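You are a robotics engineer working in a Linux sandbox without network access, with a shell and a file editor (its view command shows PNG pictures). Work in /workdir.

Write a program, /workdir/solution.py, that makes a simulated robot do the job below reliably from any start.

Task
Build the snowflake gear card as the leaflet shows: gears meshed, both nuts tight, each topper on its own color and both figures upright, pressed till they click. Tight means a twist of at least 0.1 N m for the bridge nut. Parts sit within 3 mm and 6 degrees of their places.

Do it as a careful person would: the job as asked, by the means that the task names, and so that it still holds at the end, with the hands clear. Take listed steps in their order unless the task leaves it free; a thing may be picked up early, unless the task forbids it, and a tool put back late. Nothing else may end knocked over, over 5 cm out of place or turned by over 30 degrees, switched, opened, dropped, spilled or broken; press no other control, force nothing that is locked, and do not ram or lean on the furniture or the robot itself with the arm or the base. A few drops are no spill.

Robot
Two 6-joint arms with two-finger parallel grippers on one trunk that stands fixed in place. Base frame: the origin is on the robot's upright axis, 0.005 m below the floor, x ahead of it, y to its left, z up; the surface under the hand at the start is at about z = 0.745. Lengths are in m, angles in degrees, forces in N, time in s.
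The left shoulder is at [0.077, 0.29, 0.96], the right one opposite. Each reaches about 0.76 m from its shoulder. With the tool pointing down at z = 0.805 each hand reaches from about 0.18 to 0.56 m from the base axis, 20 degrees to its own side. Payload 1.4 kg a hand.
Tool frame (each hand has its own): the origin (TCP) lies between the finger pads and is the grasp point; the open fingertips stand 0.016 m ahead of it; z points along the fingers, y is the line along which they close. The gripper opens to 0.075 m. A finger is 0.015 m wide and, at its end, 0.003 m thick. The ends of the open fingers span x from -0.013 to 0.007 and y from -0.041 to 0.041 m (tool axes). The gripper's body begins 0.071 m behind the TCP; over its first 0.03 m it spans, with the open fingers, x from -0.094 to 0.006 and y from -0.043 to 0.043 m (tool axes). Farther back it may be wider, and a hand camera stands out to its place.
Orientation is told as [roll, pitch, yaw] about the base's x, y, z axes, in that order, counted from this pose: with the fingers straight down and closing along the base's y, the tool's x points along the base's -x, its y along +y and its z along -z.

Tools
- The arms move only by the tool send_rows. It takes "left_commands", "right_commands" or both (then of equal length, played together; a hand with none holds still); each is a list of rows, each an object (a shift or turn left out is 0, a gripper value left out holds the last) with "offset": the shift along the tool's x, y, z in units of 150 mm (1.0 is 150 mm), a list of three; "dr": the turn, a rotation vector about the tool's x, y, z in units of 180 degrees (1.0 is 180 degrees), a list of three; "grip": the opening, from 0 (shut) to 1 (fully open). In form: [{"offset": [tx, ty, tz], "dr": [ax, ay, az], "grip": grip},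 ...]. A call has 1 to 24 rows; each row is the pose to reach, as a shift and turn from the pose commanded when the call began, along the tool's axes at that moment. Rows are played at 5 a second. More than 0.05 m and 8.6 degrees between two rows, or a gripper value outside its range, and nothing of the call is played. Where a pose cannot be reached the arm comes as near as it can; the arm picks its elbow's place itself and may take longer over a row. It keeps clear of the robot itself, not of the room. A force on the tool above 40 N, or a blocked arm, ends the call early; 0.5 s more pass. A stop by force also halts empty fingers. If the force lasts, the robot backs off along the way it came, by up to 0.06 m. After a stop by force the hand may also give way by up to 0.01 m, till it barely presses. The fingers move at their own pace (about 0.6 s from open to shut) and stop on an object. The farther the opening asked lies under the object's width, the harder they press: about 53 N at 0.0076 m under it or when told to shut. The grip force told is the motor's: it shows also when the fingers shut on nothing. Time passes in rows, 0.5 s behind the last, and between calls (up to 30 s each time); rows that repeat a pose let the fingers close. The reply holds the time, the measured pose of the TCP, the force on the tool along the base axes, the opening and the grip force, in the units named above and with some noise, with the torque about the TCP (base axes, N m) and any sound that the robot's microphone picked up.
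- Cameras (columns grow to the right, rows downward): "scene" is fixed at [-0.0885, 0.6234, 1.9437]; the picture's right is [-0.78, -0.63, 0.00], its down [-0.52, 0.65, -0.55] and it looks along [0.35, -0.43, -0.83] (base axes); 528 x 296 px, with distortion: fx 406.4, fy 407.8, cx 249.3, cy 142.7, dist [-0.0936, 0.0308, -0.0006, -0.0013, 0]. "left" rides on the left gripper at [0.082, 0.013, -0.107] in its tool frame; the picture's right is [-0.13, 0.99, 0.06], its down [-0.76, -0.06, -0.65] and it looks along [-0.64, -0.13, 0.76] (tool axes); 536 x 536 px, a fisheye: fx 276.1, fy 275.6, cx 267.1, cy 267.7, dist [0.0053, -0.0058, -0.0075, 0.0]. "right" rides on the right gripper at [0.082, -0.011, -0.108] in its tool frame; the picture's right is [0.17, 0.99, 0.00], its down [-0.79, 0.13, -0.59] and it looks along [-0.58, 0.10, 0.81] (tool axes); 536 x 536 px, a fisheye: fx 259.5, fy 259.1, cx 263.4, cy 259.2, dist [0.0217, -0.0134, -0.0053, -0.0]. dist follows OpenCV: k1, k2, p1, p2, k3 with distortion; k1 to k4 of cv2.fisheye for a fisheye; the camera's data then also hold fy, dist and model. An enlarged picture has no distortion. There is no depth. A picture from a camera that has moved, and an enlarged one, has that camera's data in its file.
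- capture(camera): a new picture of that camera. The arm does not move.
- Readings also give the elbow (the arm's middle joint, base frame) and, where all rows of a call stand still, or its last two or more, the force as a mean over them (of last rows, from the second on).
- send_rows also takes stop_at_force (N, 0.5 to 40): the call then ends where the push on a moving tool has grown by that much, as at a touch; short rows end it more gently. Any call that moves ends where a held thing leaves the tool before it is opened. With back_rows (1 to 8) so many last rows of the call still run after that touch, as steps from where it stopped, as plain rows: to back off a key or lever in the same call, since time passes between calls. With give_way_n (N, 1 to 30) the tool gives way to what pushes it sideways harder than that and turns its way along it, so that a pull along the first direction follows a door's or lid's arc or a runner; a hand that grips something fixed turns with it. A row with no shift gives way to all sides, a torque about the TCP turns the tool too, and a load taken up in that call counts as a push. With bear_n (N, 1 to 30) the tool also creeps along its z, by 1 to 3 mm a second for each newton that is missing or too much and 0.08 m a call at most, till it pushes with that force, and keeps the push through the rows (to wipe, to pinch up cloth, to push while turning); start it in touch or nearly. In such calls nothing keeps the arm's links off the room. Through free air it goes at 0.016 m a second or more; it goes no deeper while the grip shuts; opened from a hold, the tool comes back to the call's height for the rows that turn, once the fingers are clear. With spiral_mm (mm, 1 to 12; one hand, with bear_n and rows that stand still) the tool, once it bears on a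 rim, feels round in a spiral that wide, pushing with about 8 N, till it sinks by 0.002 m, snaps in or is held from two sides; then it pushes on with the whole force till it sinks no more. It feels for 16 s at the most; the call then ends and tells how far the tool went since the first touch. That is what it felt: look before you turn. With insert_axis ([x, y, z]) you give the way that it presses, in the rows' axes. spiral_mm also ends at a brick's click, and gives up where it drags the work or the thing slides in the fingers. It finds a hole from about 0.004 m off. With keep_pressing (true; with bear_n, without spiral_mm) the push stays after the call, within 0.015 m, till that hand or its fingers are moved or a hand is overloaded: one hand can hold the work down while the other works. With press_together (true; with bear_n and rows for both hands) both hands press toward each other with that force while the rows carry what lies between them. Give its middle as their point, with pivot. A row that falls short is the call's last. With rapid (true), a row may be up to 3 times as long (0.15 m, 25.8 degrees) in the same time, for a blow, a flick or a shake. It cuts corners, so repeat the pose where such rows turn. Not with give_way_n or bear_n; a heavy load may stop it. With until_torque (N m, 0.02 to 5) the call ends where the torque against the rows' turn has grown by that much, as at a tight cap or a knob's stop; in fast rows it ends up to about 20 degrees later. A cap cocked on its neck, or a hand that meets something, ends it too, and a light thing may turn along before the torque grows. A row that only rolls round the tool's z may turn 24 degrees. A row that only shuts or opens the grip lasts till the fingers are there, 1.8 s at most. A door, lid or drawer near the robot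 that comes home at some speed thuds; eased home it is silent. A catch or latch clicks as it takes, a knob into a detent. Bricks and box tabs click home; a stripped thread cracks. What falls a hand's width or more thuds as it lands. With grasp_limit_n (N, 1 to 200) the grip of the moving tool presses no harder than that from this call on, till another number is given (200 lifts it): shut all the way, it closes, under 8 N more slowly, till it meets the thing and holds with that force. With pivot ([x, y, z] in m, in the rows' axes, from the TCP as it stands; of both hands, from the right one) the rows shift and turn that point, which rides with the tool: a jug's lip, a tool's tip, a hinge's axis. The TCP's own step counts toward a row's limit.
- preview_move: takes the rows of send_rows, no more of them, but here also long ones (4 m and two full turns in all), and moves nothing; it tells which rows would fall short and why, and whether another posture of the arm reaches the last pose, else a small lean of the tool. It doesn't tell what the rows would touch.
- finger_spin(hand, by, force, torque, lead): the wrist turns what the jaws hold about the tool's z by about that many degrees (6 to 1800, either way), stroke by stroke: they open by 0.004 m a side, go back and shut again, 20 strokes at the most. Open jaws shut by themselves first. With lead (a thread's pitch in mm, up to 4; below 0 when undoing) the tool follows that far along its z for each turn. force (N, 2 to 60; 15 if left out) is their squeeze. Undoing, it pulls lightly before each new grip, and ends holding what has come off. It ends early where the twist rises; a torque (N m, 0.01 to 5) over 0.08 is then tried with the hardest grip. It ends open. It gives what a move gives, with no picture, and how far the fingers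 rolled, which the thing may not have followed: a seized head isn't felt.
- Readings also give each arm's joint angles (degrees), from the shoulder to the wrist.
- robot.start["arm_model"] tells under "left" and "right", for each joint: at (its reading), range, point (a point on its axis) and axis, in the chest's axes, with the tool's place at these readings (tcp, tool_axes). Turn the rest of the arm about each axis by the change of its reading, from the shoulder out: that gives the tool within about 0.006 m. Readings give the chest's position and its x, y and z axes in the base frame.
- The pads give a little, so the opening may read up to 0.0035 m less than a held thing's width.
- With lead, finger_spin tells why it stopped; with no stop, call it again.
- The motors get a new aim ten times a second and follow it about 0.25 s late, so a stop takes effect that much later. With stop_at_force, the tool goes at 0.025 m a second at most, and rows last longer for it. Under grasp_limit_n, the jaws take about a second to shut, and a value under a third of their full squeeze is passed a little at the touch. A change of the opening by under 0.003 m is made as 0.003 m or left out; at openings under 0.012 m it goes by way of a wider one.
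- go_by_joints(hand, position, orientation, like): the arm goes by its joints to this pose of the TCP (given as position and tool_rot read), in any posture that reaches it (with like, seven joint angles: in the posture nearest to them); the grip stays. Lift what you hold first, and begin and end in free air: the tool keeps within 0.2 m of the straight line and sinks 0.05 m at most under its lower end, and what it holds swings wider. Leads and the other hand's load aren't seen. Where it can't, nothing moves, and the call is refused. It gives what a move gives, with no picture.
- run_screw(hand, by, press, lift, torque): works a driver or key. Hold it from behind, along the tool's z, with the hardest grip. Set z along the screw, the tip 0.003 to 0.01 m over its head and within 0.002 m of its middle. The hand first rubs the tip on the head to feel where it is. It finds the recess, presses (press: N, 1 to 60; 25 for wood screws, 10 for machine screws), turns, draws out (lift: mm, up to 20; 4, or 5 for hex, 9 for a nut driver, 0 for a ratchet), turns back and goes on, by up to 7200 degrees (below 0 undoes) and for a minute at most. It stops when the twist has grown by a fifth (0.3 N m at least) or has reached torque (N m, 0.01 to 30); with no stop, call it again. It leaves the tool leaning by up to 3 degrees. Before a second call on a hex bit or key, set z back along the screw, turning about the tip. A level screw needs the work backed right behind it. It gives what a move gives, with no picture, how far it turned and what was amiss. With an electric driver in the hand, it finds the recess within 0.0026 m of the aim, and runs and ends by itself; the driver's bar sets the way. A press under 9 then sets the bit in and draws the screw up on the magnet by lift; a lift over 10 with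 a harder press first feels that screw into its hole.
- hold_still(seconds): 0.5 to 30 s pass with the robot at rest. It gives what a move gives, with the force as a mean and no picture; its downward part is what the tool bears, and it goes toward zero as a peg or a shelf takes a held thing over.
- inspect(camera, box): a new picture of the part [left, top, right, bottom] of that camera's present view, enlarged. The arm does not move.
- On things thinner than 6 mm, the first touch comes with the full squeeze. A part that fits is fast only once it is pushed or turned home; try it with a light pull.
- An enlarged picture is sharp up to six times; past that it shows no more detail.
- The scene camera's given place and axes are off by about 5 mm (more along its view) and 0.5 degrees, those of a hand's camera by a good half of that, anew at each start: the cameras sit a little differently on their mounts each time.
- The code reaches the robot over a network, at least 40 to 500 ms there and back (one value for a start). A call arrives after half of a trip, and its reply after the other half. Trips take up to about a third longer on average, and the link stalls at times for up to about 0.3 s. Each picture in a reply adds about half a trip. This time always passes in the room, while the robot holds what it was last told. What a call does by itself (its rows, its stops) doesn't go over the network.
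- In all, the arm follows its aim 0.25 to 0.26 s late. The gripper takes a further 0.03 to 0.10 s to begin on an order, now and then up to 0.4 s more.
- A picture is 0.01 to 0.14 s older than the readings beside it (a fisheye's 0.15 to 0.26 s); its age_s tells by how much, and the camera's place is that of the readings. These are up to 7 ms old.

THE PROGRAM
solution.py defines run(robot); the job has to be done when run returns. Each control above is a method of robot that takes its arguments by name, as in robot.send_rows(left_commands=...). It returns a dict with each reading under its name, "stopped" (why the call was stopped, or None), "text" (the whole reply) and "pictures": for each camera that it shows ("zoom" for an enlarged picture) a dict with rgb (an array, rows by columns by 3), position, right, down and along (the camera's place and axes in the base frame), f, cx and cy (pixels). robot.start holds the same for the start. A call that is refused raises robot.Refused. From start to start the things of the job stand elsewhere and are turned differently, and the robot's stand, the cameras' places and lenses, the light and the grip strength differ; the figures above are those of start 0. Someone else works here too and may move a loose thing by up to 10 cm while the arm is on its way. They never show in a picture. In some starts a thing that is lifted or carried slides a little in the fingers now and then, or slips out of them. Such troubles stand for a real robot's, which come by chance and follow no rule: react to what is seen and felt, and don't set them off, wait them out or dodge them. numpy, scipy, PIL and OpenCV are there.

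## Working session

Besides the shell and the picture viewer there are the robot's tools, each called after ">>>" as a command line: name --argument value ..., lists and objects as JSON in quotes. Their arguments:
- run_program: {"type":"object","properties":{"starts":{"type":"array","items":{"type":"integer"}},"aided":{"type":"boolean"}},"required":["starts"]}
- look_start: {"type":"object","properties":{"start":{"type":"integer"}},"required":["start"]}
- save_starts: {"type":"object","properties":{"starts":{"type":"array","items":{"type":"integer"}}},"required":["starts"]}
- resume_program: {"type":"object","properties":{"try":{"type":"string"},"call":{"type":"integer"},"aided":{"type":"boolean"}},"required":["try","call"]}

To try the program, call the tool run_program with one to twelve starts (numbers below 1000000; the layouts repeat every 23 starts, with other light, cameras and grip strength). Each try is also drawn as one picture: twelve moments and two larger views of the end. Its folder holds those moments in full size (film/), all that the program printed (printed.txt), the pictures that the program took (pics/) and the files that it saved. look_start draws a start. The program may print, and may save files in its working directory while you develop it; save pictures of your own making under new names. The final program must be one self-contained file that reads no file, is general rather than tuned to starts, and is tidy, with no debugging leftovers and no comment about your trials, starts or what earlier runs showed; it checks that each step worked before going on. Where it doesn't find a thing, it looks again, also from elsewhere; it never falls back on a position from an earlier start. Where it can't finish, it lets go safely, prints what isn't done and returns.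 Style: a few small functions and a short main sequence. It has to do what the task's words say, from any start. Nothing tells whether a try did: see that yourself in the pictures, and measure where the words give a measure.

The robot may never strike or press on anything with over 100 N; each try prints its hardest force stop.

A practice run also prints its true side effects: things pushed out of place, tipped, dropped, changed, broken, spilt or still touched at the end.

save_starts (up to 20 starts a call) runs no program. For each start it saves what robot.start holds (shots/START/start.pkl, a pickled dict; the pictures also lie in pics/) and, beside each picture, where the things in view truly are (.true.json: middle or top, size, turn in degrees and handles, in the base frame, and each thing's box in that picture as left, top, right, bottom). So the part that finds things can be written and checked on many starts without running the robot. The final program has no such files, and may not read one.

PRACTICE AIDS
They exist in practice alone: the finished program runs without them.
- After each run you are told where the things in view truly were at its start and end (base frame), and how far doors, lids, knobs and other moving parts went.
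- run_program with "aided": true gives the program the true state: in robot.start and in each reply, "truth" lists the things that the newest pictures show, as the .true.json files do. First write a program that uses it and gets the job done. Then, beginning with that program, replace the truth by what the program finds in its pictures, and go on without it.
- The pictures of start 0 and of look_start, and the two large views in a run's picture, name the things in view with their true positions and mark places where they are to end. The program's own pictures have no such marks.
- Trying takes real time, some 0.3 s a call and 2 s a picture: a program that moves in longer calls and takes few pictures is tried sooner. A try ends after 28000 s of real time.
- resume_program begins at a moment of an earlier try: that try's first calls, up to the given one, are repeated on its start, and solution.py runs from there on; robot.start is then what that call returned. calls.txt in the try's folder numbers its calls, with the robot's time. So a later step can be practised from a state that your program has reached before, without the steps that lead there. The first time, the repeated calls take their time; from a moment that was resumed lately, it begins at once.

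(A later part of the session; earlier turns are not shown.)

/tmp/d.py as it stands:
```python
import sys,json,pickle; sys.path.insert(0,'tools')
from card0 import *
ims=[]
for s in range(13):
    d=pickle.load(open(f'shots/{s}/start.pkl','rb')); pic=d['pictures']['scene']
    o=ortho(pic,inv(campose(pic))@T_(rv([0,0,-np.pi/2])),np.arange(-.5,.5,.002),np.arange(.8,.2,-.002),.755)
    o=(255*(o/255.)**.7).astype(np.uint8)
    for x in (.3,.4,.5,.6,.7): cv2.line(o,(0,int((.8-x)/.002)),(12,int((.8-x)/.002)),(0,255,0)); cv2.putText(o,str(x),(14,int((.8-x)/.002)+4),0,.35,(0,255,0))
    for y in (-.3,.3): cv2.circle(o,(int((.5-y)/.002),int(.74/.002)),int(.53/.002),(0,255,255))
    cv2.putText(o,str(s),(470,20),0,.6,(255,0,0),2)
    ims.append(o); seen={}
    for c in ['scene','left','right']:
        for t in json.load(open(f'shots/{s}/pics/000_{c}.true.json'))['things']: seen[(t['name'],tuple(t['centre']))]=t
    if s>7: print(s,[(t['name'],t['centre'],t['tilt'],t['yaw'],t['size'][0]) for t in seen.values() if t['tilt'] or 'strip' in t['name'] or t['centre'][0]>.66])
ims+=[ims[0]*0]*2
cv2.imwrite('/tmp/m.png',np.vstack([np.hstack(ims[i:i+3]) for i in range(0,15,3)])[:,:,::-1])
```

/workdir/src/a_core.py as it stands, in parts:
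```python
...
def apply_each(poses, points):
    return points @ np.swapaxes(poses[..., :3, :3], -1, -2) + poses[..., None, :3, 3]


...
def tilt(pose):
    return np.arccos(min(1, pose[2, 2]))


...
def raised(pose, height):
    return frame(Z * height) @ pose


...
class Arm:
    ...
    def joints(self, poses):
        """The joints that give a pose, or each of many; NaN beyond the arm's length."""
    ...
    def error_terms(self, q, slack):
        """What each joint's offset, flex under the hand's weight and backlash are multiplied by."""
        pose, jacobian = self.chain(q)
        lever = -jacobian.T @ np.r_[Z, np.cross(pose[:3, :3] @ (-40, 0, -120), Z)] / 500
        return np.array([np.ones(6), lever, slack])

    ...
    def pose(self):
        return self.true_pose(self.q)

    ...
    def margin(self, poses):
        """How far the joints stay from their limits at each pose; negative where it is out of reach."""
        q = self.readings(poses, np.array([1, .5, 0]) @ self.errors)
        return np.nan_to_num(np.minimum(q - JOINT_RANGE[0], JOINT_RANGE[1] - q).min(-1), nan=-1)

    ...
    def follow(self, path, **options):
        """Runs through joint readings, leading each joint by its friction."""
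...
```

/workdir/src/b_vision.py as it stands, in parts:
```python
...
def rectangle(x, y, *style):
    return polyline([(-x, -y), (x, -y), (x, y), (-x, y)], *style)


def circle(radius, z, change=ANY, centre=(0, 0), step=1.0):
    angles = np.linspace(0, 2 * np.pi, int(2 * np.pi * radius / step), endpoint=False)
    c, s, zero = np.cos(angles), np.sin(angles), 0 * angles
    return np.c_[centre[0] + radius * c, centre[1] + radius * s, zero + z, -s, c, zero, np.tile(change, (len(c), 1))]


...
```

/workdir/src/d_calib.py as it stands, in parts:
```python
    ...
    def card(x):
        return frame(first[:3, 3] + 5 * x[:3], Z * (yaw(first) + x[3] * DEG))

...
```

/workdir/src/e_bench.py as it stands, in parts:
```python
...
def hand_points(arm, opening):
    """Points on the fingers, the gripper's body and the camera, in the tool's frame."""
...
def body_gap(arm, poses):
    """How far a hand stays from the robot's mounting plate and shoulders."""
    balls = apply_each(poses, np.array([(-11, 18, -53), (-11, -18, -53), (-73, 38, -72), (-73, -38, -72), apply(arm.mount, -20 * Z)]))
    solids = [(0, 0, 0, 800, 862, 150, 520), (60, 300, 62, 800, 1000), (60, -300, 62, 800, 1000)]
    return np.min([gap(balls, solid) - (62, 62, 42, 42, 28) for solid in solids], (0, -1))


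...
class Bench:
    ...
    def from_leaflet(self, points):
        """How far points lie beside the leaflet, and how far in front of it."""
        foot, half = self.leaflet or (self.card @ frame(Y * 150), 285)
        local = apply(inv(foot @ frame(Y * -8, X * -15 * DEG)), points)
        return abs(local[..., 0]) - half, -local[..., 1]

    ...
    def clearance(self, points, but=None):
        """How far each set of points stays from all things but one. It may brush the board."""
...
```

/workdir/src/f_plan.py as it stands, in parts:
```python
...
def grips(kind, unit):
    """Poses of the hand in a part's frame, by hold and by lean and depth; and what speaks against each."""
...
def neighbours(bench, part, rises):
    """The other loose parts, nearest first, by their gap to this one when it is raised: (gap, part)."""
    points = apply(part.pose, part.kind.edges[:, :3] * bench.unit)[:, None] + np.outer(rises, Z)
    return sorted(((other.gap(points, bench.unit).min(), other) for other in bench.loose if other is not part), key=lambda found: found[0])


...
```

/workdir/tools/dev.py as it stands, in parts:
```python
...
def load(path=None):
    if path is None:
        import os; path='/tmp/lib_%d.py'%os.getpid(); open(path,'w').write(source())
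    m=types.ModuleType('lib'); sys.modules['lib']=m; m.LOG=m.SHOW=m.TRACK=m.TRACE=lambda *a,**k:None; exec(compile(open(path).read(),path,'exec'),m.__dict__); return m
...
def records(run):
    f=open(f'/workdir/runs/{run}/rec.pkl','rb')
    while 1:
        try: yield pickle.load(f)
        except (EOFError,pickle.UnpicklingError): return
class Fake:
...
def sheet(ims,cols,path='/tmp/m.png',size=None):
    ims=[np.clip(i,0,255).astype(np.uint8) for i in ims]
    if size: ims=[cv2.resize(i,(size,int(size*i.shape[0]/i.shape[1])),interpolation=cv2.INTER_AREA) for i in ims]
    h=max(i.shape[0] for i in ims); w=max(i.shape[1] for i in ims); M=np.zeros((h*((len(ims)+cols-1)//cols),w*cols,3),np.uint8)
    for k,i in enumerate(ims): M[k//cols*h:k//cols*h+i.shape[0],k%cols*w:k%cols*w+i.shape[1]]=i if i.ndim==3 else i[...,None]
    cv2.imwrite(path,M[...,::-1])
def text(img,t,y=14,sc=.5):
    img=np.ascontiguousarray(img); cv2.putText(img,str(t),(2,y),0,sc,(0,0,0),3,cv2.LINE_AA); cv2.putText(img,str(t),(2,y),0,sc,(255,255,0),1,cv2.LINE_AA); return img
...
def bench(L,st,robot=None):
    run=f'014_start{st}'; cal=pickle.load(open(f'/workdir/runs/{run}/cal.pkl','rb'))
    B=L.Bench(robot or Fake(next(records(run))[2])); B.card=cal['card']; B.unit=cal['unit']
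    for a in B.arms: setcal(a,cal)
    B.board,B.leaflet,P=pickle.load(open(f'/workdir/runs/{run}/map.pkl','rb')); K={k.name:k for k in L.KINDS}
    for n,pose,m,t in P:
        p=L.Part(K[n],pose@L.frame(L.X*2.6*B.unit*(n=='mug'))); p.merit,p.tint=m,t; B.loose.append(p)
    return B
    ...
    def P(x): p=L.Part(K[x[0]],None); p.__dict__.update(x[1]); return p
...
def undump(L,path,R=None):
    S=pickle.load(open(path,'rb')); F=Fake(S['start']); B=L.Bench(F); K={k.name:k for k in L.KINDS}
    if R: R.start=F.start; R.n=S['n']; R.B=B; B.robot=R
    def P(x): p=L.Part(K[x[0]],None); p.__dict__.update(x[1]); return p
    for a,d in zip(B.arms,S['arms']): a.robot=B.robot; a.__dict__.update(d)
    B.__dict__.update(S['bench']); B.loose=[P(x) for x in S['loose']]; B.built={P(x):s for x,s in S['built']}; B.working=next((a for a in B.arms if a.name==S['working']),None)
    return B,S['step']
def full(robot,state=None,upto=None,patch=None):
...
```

```bash
cd /workdir/runs/031_start12 && awk -F'|' '($1>=640 && $1<=709) || ($1>=243 && $1<=272)' log.txt | sed 's/  */ /g' | cut -c1-130 | grep -v '^$' | head -120
```

```text
243|518 track 0.95 3 [-0.85 0.25 0.52] [0.08 0.25 0. ] tilt 0.4
243|518 seen [ 115.61 -131.64 25.37] [-0.25 0.31 94.46]
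243|518 carry 0.8
245|522 card 0.97 [0.56 0.13 0.47] tilt 0.2
246|522 track 0.99 3 [ 0.13 0.07 -0.18] [-0.04 -0. 0. ] tilt 0.2
246|522 seen [-2.97 -2.09 48.49] [ 0.17 -0.08 0.61]
248|525 card 0.97 [-0.38 0.19 -0.27] tilt 0.2
249|525 track 0.99 3 [-0.04 -0.05 0.05] [-0.01 -0.01 0. ] tilt 0.3
249|525 seen [-1.08 -0.49 36. ] [ 0.25 -0.14 0.17]
250|532 at [-1.45 -0.1 15.88] 0.04
251|537 at [-1.65 -0.45 16.91] -0.03
253|539 card 0.96 [0.02 0.04 0.99] tilt 0.3
254|539 track 0.98 3 [ 0.01 0.03 -0.01] [-0.17 0.14 -0. ] tilt 0.3
254|539 seen [-0.32 0.19 23.52] [-0.18 0.07 -0.1 ]
255|544 at [-0.93 0.31 14.95] -0.01
256|549 at [-1.58 0.05 16.6 ] -0.05
258|551 card 0.95 [-0.1 -0.04 0.09] tilt 0.2
259|551 track 0.98 3 [ 0. 0.02 -0.01] [-0.06 0.1 0. ] tilt 0.5
259|551 seen [ 0.49 -0.66 17.44] [-0.19 0.34 -0.4 ]
260|556 at [ 0.06 -0. 14.31] 0.0
261|562 at [-0.65 1.2 16.02] -0.06
263|563 card 0.95 [ 1.01 -0.16 -1.15] tilt 0.3
264|563 track 0.96 3 [-0.07 -0.06 0.17] [-0.16 0.17 0. ] tilt 0.2
264|563 seen [-0.05 -1.01 20.66] [-0.16 -0.11 0.08]
265|569 at [-0.77 -0.69 15.93] -0.05
266|574 at [0.19 0.24 8.23] -0.04
268|576 card 0.96 [ 0.86 -0. 1. ] tilt 0.2
269|576 track 0.64 3 [ 0.06 0.02 -0.06] [-0.09 -0.17 0. ] tilt 0.3
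269|576 seen [ 0.31 -0.44 9.74] [-0.38 0.09 -0.31]
270|580 at [ 0.02 -0.51 0.62] -0.05
270|580 ON after 4
272|581 track 0.76 3 [ 0.27 -0.39 -0.96] [ 0.09 -0.02 0. ] tilt 0.3
272|581 FREE True [-0.09 -0.43 -0.34] [ 0.02 0.1 -0.05]
642|1504 at [1.75 0.26 3.05] -0.07
643|1504 card 0.98 [ 0.05 0.23 -0.01] tilt 0.2
644|1504 nut 0.65 [-0.06 -0.09 1.89] [ 442.62 -228.94]
645|1507 at [1.03 0.1 2.35] -0.03
648|1518 at [-1.75 -0.64 2.35] 0.05
651|1529 at [ 2.34 -1.43 2.17] -0.05
652|1529 card 0.98 [0.37 0.46 0.41] tilt 0.2
653|1529 nut 0.60 [-0.06 -0.08 1.42] [ 442.77 -229.4 ]
654|1532 at [0.39 0.17 2.54] 0.04
657|1540 at [-2.08 -0.51 2.2 ] 0.05
660|1551 at [ 2.07 -0.79 1.72] -0.04
661|1551 card 0.99 [ 0.33 0.43 -0.31] tilt 0.2
662|1551 nut 0.58 [-0.05 -0.08 0.95] [ 443.1 -229.78]
663|1553 at [0.4 1.53 1.42] -0.03
665|1562 TEXT stopped in row 24 (right hand): the torque grew by the amount asked; the commanded pose is now the measured one
669|1567 at [-2.28 -0.16 0.69] 0.01
670|1568 at [-2.15 -0.26 0.79] 0.28
672|1569 card 0.90 [-0.28 -0.01 -1.33] tilt 0.2
673|1569 nut 0.75 [0.07 0.46 0.55] [ 443.51 -229.45]
682|1592 === STEP 13 teal topper cpu 51
685|1599 track 0.90 3 [-1.41 -1.93 2.64] [-0.41 1.1 -0.03] tilt 0.3
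685|1599 WAY topper 0.8 inf
685|1599 PICK topper teal 0.8 right lean 15 [ 548.34 -100.08 758.25]
687|1604 track 0.81 3 [ 0.33 -0.68 0.32] [-0.18 0.41 -0.11] tilt 0.2
689|1609 lower 18 [-0.66 -0.69 -0.42] bias [0. 0. 0.]
690|1610 gripped 24.9 of 26.7 [-1.03 -0.76 -1.41]
692|1612 track 0.86 3 [-0.8 1.79 0.56] [ 0.91 1.78 -0.39] tilt 2.5
692|1612 seen [-100.99 94.65 1.35] [ -1.68 2.55 113.93]
692|1612 carry 0.5
694|1617 card 0.91 [-0.74 -0.34 0.97] tilt 0.1
695|1617 track 0.88 3 [ 0.07 0.1 -0.03] [0.2 0.08 0.09] tilt 0.3
695|1617 seen [-1.61 1.17 23.93] [0.2 0.02 0.49]
697|1620 card 0.90 [-0.25 -0.13 -0.36] tilt 0.2
698|1620 track 0.86 3 [-0. -0. 0.] [ 0.03 -0.01 -0. ] tilt 0.2
698|1620 seen [ 0.65 0.35 11.5 ] [-0.32 0.1 -0.02]
699|1624 at [ 0.64 -1.33 4.31] 0.04
700|1630 at [-1.77 3.12 4.46] -0.1
702|1631 card 0.90 [0.17 0.12 0.69] tilt 0.2
703|1631 track 0.85 3 [-0.03 -0.02 0.03] [-0.04 0.02 -0.04] tilt 0.1
703|1631 seen [ 0.14 -0.07 8.31] [-0.25 0.11 -0.22]
704|1635 at [-1.04 1.3 0.2 ] -0.01
704|1635 ON after 1
705|1637 TEXT heard: snap
705|1637 press 8 1
708|1640 track 0.85 3 [-0.2 -0.3 0.55] [-0.31 0.33 0.01] tilt 0.4
708|1640 FREE True [ 0.11 0.63 -0.41] [-0.33 0.48 0.07]
709|1643 === STEP 14 pink topper cpu 52
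```

```bash
cd /workdir && rm -rf runs/031_start12/pics && cat > /tmp/fr.py <<'EOF'
import sys; sys.path.insert(0,'/workdir/tools')
from dev import *
L=load(); from lib import *
def follows(run):
    f=open(f'/workdir/runs/{run}/follow.pkl','rb'); o=[]
    while 1:
        try: o.append(pickle.load(f))
        except Exception: return o
def plot(series,path='/tmp/m.png',cols=6,w=300,h=260):
    ims=[]
    for name,pts,xr,yr in series:
        im=np.full((h,w,3),255,np.uint8); P=lambda x,y:(int((x-xr[0])/(xr[1]-xr[0])*w),int(h-(y-yr[0])/(yr[1]-yr[0])*h))
        for y in np.arange(-2,2.1,.25): cv2.line(im,P(xr[0],y),P(xr[1],y),(0,0,0) if y==0 else (160,160,160) if y%1==0 else (225,225,225))
        cv2.line(im,P(0,yr[0]),P(0,yr[1]),(0,0,0)); cv2.rectangle(im,(0,0),(w-1,h-1),(0,0,0))
        for x,y,c in pts: cv2.circle(im,P(np.clip(x,*xr),np.clip(y,*yr)),2,c,-1)
        ims.append(text(im,name))
    sheet(ims,cols,path)
if __name__=='__main__':
    run=sys.argv[1]; F=follows(run); B,_=undump(L,sorted(glob.glob(f'/workdir/runs/{run}/state_*.pkl'))[0]); S=[]
    for a in B.arms:
        rows=[[],[]]
        for j in range(6):
            p1,p2=[],[]
            for f in F:
                if f['arm']!=a.name or f['by'][-1] not in('swing','lower','glide'): continue
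                p=np.r_[f['q0'][j],f['path'][:,j]]; d=np.diff(p); s=np.sign(f['lead'][j]); k=len(d)-1
                while k>0 and d[k-1]*s>-1e-5: k-=1
                run_=(p[-1]-p[k])/DEG; tr=(f['aim'][j]-f['q'][j])/DEG
                c={'swing':(255,0,0),'lower':(0,160,0),'glide':(0,0,255)}[f['by'][-1]]
                p1.append((np.sign(run_)*abs(run_)**.5,tr,c))
                if abs(run_)>1: p2.append((a.error_terms(f['q'],a.slack)[1][j],tr,c))
            rows[0].append((f'{a.name} J{j+1} run',p1,(-5,5),(-1.6,1.6))); xs=[p[0] for p in p2]; rows[1].append((f'lever',p2,(min(xs)-.01,max(xs)+.01),(-1.6,1.6)))
        S+=rows[0]+rows[1]
    plot(S)
EOF
python /tmp/fr.py 031_start12
```

```text
(no output)
```

View /tmp/m.png

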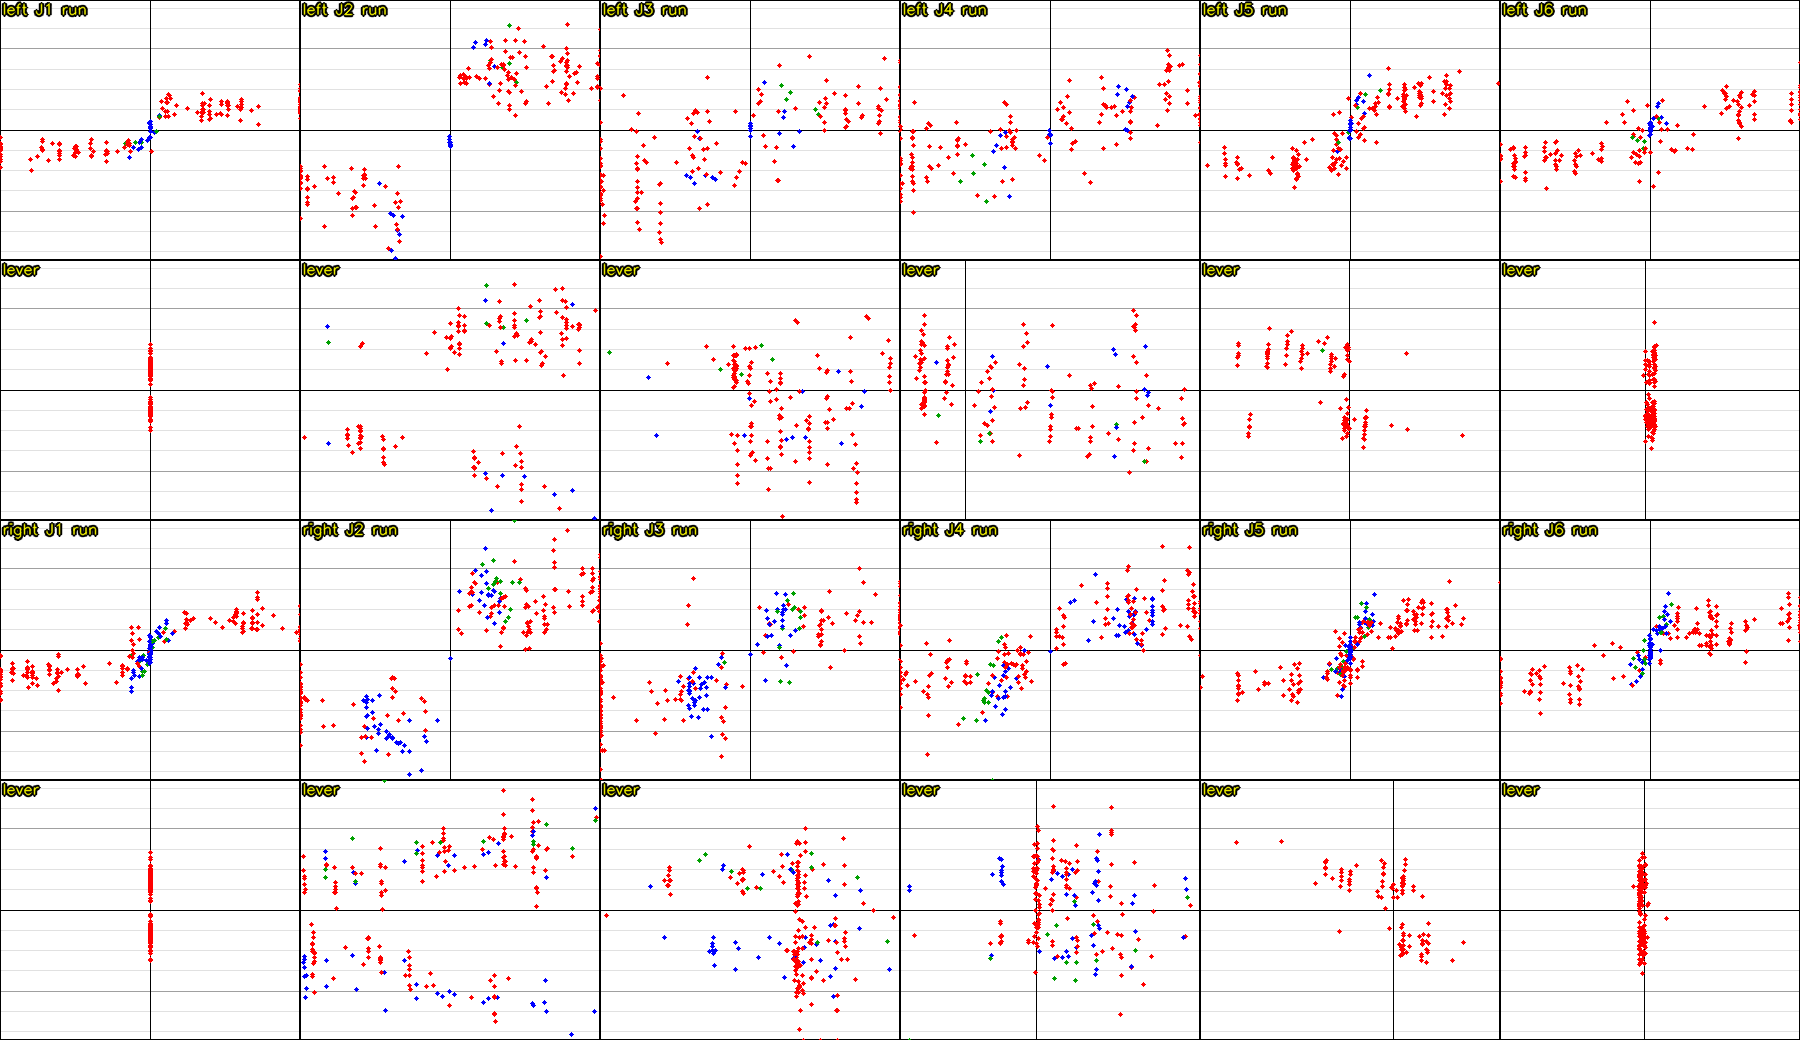

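```bash
cd /workdir && cat > /tmp/p3.py <<'EOF'
import sys; sys.path.insert(0,'/workdir/tools')
from dev import *
L=load(); from lib import *
for st,name,at in ((3,'topper',(721,-291)),(4,'pink gear',(720,322)),(11,'strip',(220,-39))):
    B=bench(L,st); u=B.unit; p=min(B.loose,key=lambda p:norm(p.pose[:2,3]-at)); print('==',st,p.kind.name,p.pose[:3,3],'yaw %.0f tilt %.0f'%(yaw(p.pose)/DEG,tilt(p.pose)/DEG),'leaflet',np.array(B.from_leaflet(p.pose[:3,3])),B.leaflet[0][:3,3],B.leaflet[1],'card',B.card[:3,3],[(round(r),o.kind.name) for r,o in neighbours(B,p,[0])[:3]])
    G=p.pose@grips(p.kind,u)[0]; op=p.kind.holds[:,4].max()*u+2*PLAY
    for a in B.arms:
        m=np.minimum(a.margin(G),a.margin(raised(G,40)))/DEG; pts=apply_each(G,hand_points(a,op)); lf=np.maximum(*B.from_leaflet(pts)).min(-1); bg=body_gap(a,G); room=B.clearance(pts,p)
        sc=np.min([m-2.5,(lf-5)/2,(bg-5)/2,room+1],0)
        for i in np.argsort(-sc.ravel())[:5]:
            h,l=np.unravel_index(i,sc.shape); print(a.name,p.kind.holds[h,0],'head %.0f lean %.0f'%(p.kind.holds[h,3]/DEG,LEANS[l//2]/DEG),np.array([m[h,l],lf[h,l],bg[h,l],room[h,l]]),a.joints(G[h,l])/DEG)
EOF
python /tmp/p3.py; python - <<'EOF'
import sys; sys.path.insert(0,'/workdir/tools')
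from dev import *
ims=[cv2.resize(cv2.imread(f'/workdir/shots/{s}/pics/000_scene.png')[...,::-1],None,fx=1.7,fy=1.7,interpolation=cv2.INTER_CUBIC) for s in (3,4,11)]
sheet(ims,2)
EOF
```

```text
== 3 topper [ 720.81 -291.15  739.49] yaw -23 tilt 1 leaflet [51.97 46.71] [741.69 -17.41 747.6 ] 216.25 card [546.43   7.07 753.87] [(87, 'topper'), (131, 'topper'), (171, 'gingerbread man')]
left 0.0 head 0 lean -45 [-57.3   35.07 552.06  -2.22] [-38.86    nan    nan    nan -12.17  10.73]
left 0.0 head 0 lean -45 [-57.3   35.06 552.12   0.28] [-38.86    nan    nan    nan -12.17  10.73]
left 0.0 head 0 lean -40 [-57.3   34.86 548.98  -0.17] [-38.98    nan    nan    nan -11.27  11.84]
left 0.0 head 0 lean -40 [-57.3   35.   549.04   1.19] [-38.98    nan    nan    nan -11.27  11.84]
left 0.0 head 0 lean -35 [-57.3   32.01 545.6    0.28] [-39.12    nan    nan    nan -10.29  12.89]
right 0.0 head 30 lean 45 [ -5.4   41.95 386.23   4.27] [ -0.15  76.87 -50.04 -70.24   4.94   5.58]
right 0.0 head 30 lean 45 [ -5.63  42.54 386.29   6.77] [ -0.15  76.62 -50.12 -69.91   4.94   5.58]
right 0.0 head 15 lean 45 [ -5.94  37.04 383.05   2.15] [  2.24  77.2  -50.7  -69.75  -7.3   -6.81]
right 0.0 head 15 lean 45 [ -6.17  37.63 383.11   3.94] [  2.24  76.95 -50.78 -69.43  -7.3   -6.81]
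right 0.0 head 165 lean -40 [-23.92  36.42 419.56   1.21] [ 10.43  80.87 -49.25 -59.53 -28.77 139.57]
== 4 pink gear [719.84 322.16 753.8 ] yaw 2 tilt 0 leaflet [ 46.88 -56.17] [661.48  58.3  755.52] 218.75 card [504.56   2.16 761.69] [(139, 'blue gear'), (198, 'yellow gear'), (242, 'teal gear')]
left 0.0 head 345 lean 45 [ 15.6   -2.55 395.66  15.46] [  4.29  74.27 -48.64 -69.28 -12.19 -12.64]
left 0.0 head 345 lean 45 [ 15.32  -2.55 395.66  17.96] [  4.29  74.03 -48.74 -68.95 -12.19 -12.64]
left 0.0 head 0 lean 45 [ 20.02  -2.82 388.47  15.46] [  1.91  72.3  -44.34 -72.98   0.01  -0.15]
left 0.0 head 0 lean 45 [ 19.77  -2.83 388.47  17.96] [  1.91  72.05 -44.42 -72.65   0.01  -0.15]
left 0.0 head 15 lean 45 [ 15.56  -6.73 391.74  15.46] [ -0.47  74.22 -48.51 -69.42  12.21  12.32]
right 0.0 head 225 lean 40 [-57.3   -1.68 496.44  15.47] [  43.58     nan     nan     nan   -2.02 -177.48]
right 0.0 head 225 lean 5 [-57.3  -16.99 453.73  15.48] [  43.18     nan     nan     nan   -0.24 -176.38]
right 0.0 head 225 lean 5 [-57.3  -16.99 453.73  17.98] [  43.18     nan     nan     nan   -0.24 -176.38]
right 0.0 head 225 lean 10 [-57.3  -12.05 459.05  15.48] [  43.24     nan     nan     nan   -0.55 -176.48]
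right 0.0 head 225 lean 10 [-57.3  -12.06 459.05  17.98] [  43.24     nan     nan     nan   -0.55 -176.48]
== 11 strip [220.45 -38.76 766.47] yaw 81 tilt 1 leaflet [-145.2   351.22] [593.39 -20.22 755.9 ] 203.75 card [416.65  42.91 761.67] [(27, 'mug'), (43, 'spacer'), (59, 'topper')]
left 40.0 head 180 lean 45 [ 28.81 315.16  -0.3   16.1 ] [ -47.2    17.75   55.16 -105.11  -34.12  -41.64]
left 40.0 head 180 lean 45 [ 28.72 314.52  -0.31  13.6 ] [ -47.21   18.37   55.26 -105.83  -34.12  -41.63]
left 40.0 head 180 lean 40 [ 32.3  316.54  -1.91  16.1 ] [-49.57  17.43  51.65 -98.14 -29.6  -41.56]
left 40.0 head 180 lean 40 [ 32.19 315.9   -1.92  13.6 ] [-49.57  18.    51.77 -98.82 -29.59 -41.56]
left 30.0 head 180 lean 45 [ 30.37 315.78  -2.24  16.21] [ -49.22   18.89   53.59 -105.8   -33.03  -39.6 ]
right 40.0 head 0 lean -25 [  3.19 307.28   4.43  16.08] [ 66.35  65.39 -31.08  -9.5   -6.23  13.31]
right 40.0 head 0 lean -25 [  3.59 306.63   4.42  13.58] [ 66.35  65.66 -31.01  -9.84  -6.23  13.31]
right 40.0 head 0 lean -20 [ 10.79 310.07   3.72  16.07] [ 65.95  59.38 -21.99 -17.51  -5.19  14.17]
right 40.0 head 0 lean -20 [ 11.2  309.42   3.72  13.57] [ 65.95  59.65 -21.89 -17.87  -5.19  14.17]
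right 40.0 head 0 lean -15 [ 18.02 312.8    2.98  16.07] [ 65.5   53.93 -13.84 -25.09  -4.07  14.99]
```

View /tmp/m.png

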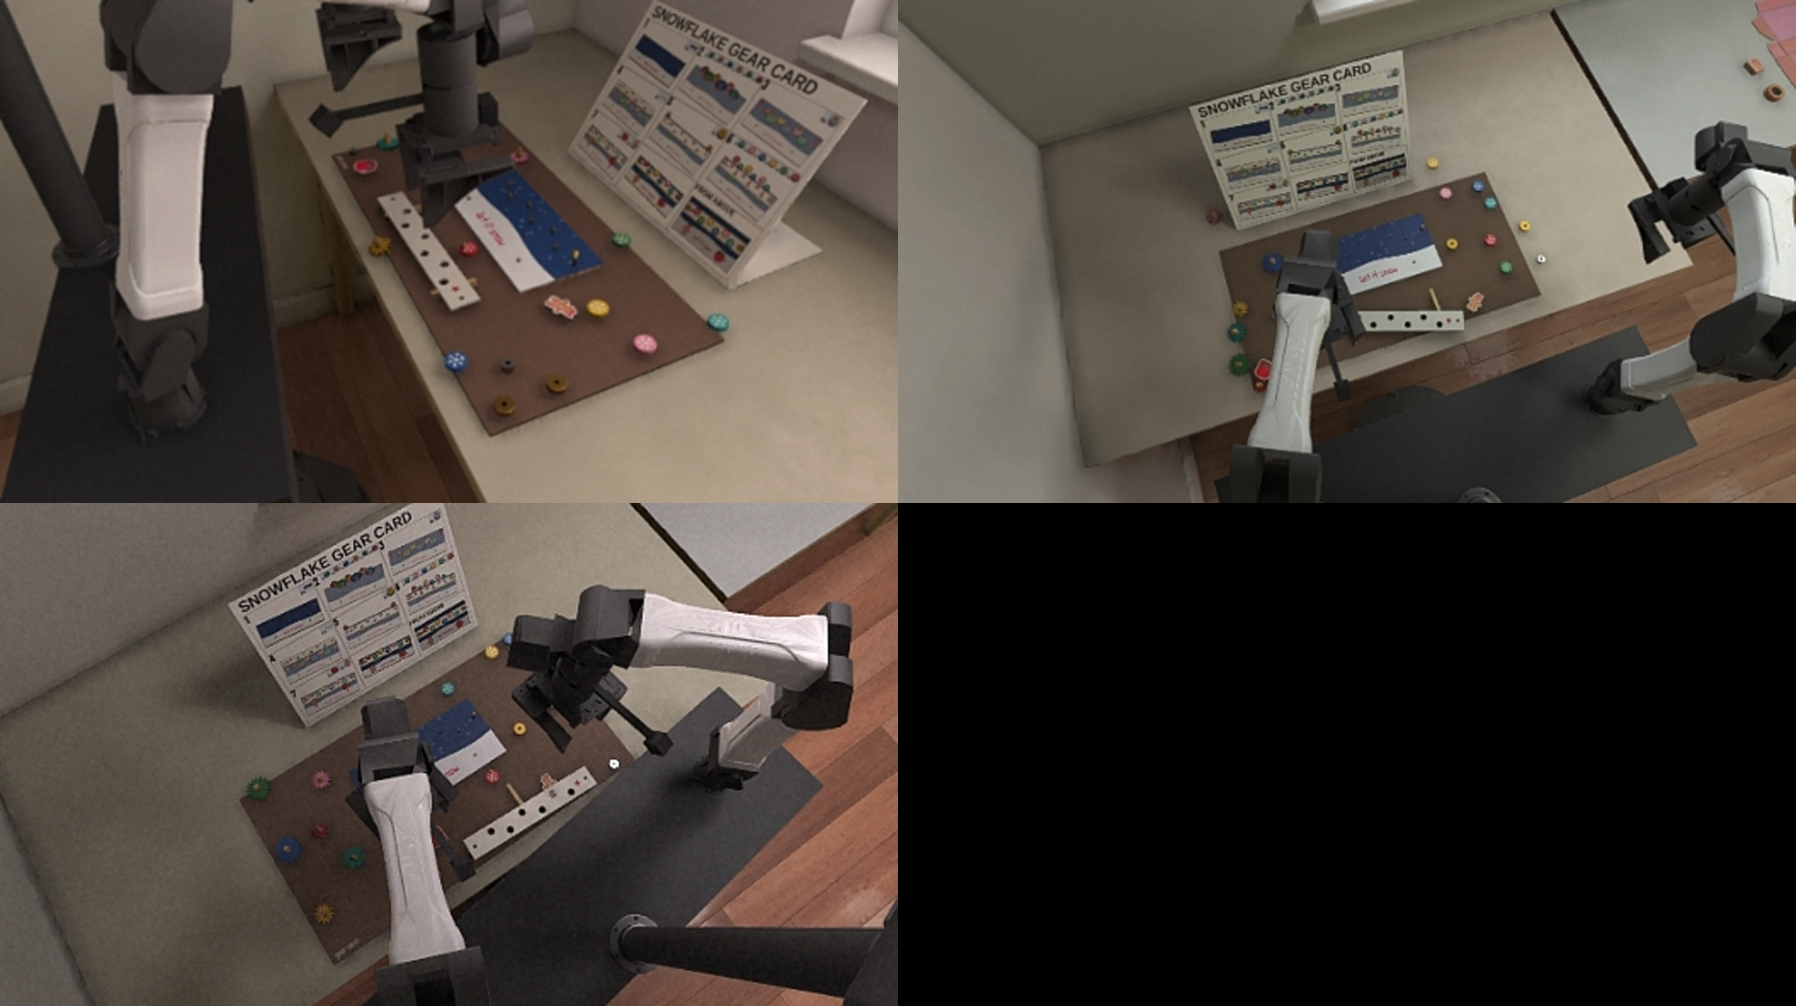

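```bash
cd /workdir && cat > /tmp/fr2.py <<'EOF'
import sys; sys.path.insert(0,'/tmp')
from fr import *
F=follows('031_start12')
for arm in('left','right'):
  G=[f for f in F if f['by'][-2]=='run_down' and f['arm']==arm]
  for ln,name in((lambda n:n>28,'return'),(lambda n:n==1,'fix'),(lambda n:15<n<28,'stroke')):
    H=[f for f in G if ln(len(f['path']))]; E=np.array([(f['q']-f['path'][-1])/DEG for f in H])
    print(arm,name,len(H),'err',E.mean(0),'sd',E.std(0),'lead',H[3]['lead'],'q',H[3]['q']/DEG)
    if name=='return': print((H[3]['path'][::4]/DEG).T)
r=next(records('031_start12'))[2]
for j in r['arm_model']['right']['joints'] if 'joints' in r['arm_model']['right'] else [r['arm_model']['right']]: print(j)
t=0
for n,(name,kw,r,tag) in enumerate(records('031_start12')):
    if 347<n<356: print(n,name,len(kw.get('left_commands',[])),round(r['time_s']-t,1),r.get('left_wrist_force'),r.get('right_wrist_force'))
    if n==349: print(r['text'])
    t=r.get('time_s',t)
    if n>360: break
EOF
python /tmp/fr2.py
```

```text
left return 13 err [ 0.02  0.05  0.28  0.23 -0.   -0.04] sd [0.03 0.07 0.13 0.13 0.05 0.2 ] lead [ 1. -1.  1.  1.  1.  1.] q [-31.54  61.18 -37.71 -18.98  10.72  86.64]
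[[-35.1  -35.07 -34.8  -34.05 -32.99 -32.1  -31.67 -31.57]
 [ 61.16  61.29  61.57  61.88  61.92  61.62  61.28  61.11]
 [-38.02 -38.28 -38.82 -39.38 -39.44 -38.93 -38.32 -37.97]
 [-18.89 -20.66 -24.17 -27.4  -27.98 -25.5  -21.96 -19.68]
 [ -9.28  -9.07  -7.47  -3.22   2.76   7.77  10.17  10.71]
 [-89.43 -78.46 -54.91 -23.24  11.37  44.16  70.13  84.51]]
left fix 14 err [-0.02  0.03  0.01 -0.11 -0.11  0.05] sd [0.05 0.15 0.43 0.37 0.07 0.11] lead [ 1.    1.   -1.    1.    1.    0.57] q [-31.34  60.8  -37.53 -19.2   10.8   86.47]
left stroke 13 err [-0.13 -0.24  0.23 -0.28 -0.33  0.19] sd [0.06 0.27 0.33 0.24 0.22 0.14] lead [-1. -1.  1.  1. -1. -1.] q [-35.1   60.97 -37.76 -19.    -9.14 -89.78]
right return 13 err [ 0.01 -0.18  0.19 -0.03  0.04 -0.03] sd [0.04 0.04 0.07 0.21 0.08 0.14] lead [ 1. -1.  1.  1.  1.  1.] q [ 14.18  33.1   12.65 -48.17   8.14  81.46]
[[  9.47   9.52   9.89  10.88  12.27  13.44  14.01  14.14]
 [ 33.22  33.31  33.53  33.79  33.85  33.64  33.4   33.27]
 [ 12.46  12.31  12.    11.68  11.62  11.87  12.19  12.39]
 [-47.93 -49.77 -53.42 -56.81 -57.43 -54.87 -51.21 -48.84]
 [-11.84 -11.63 -10.02  -5.81   0.09   5.08   7.53   8.1 ]
 [-92.61 -81.68 -58.29 -26.95   7.24  39.65  65.39  79.68]]
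right fix 14 err [-0.05 -0.09  0.14 -0.05 -0.09 -0.05] sd [0.04 0.07 0.13 0.16 0.09 0.12] lead [ 1.  1. -1.  1.  1.  1.] q [ 14.34  33.19  12.56 -48.43   8.21  81.75]
right stroke 13 err [-0.12 -0.22  0.07  0.29 -0.73  0.34] sd [0.07 0.09 0.16 0.19 0.27 0.14] lead [-1. -1.  1.  1. -1. -1.] q [ 10.02  33.3   12.3  -47.46 -12.16 -93.74]
{'at': [14.13, 10.79, 0.0, 88.17, 80.81, 89.51, 14.2], 'range': [[-148.0, 173.0], [-88.0, 118.0], [0.0, 0.0], [2.0, 175.0], [-88.0, 88.0], [2.0, 178.0], [-118.0, 118.0]], 'point': [[0.06, -0.3, -0.0409], [0.0794, -0.2951, 0.0], [0.0794, -0.2951, 0.0], [0.1273, -0.283, 0.2593], [0.3711, -0.2217, 0.2805], [0.4097, -0.212, 0.2066], [0.3714, -0.2213, 0.1712]], 'axis': [[0.0, 0.0, 1.0], [-0.2441, 0.9697, 0.0], [0.0, 0.0, 0.0], [-0.2441, 0.9697, 0.0], [-0.2441, 0.9697, 0.0], [-0.9697, -0.2441, -0.004], [0.0018, 0.0094, -1.0]], 'slides': [False, False, False, False, False, False, False], 'tcp': [0.3277, -0.22, 0.0401], 'tool_axes': [[-1.0, 0.0013, -0.0018], [0.0013, 1.0, 0.0094], [0.0018, 0.0094, -1.0]]}
348 send_rows 2 2.2 [1.1, -0.6, 1.4] [0.4, 1.0, 16.3]
349 send_rows 1 1.3 [-4.0, 3.3, 0.5] [0.8, 1.1, 16.4]
time_s: 742.7
left_position: [0.4614, 0.0388, 0.8021]
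left_tool_rot: [4.8, -10.8, 54.3]
left_wrist_force: [-4.0, 3.3, 0.5]
left_mean force: [-4.52, 3.45, 0.16]
left_torque: [-0.06, 0.0, 0.04]
left_gripper_width: 0.022
left_grip_force: 51.1
left_joint angles: [31.7, 60.8, 0.0, 52.5, 70.9, 101.1, 86.9]
left_elbow: [0.2728, 0.168, 1.0889]
right_position: [0.3744, -0.204, 0.7735]
right_tool_rot: [-0.6, -7.0, -7.3]
right_wrist_force: [0.8, 1.1, 16.4]
right_mean force: [1.22, 0.56, 15.82]
right_torque: [0.0, 0.11, -0.02]
right_gripper_width: 0.0
right_grip_force: 38.0
right_joint angles: [15.7, 30.9, 0.0, 114.9, 27.9, 93.3, 22.8]
right_elbow: [0.2101, -0.258, 1.1862]
left joints allow a turn about the tool's z of: [40.0, -30.0]
chest position: [-0.0002, 0.0, 0.96]
chest axes: [[1.0, 0.0, 0.0002], [0.0, 1.0, -0.0001], [-0.0002, 0.0001, 1.0]]
350 send_rows 24 8.8 [-2.9, 2.2, -0.3] [2.2, 0.7, 16.4]
351 send_rows 1 1.0 [3.3, -1.9, -0.8] [1.4, 1.0, 16.4]
352 send_rows 1 1.2 [-1.6, 0.9, -0.5] [1.9, 0.3, 15.8]
353 send_rows 24 5.7 [10.3, -6.3, -0.4] [1.3, 0.8, 16.5]
354 send_rows 17 4.2 [1.5, -1.8, -0.5] [1.2, 0.4, 17.3]Traceback (most recent call last):
  File "/tmp/fr2.py", line 14, in <module>
    if 347<n<356: print(n,name,len(kw.get('left_commands',[])),round(r['time_s']-t,1),r.get('left_wrist_force'),r.get('right_wrist_force'))
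                                                                     ~^^^^^^^^^^
KeyError: 'time_s'
```

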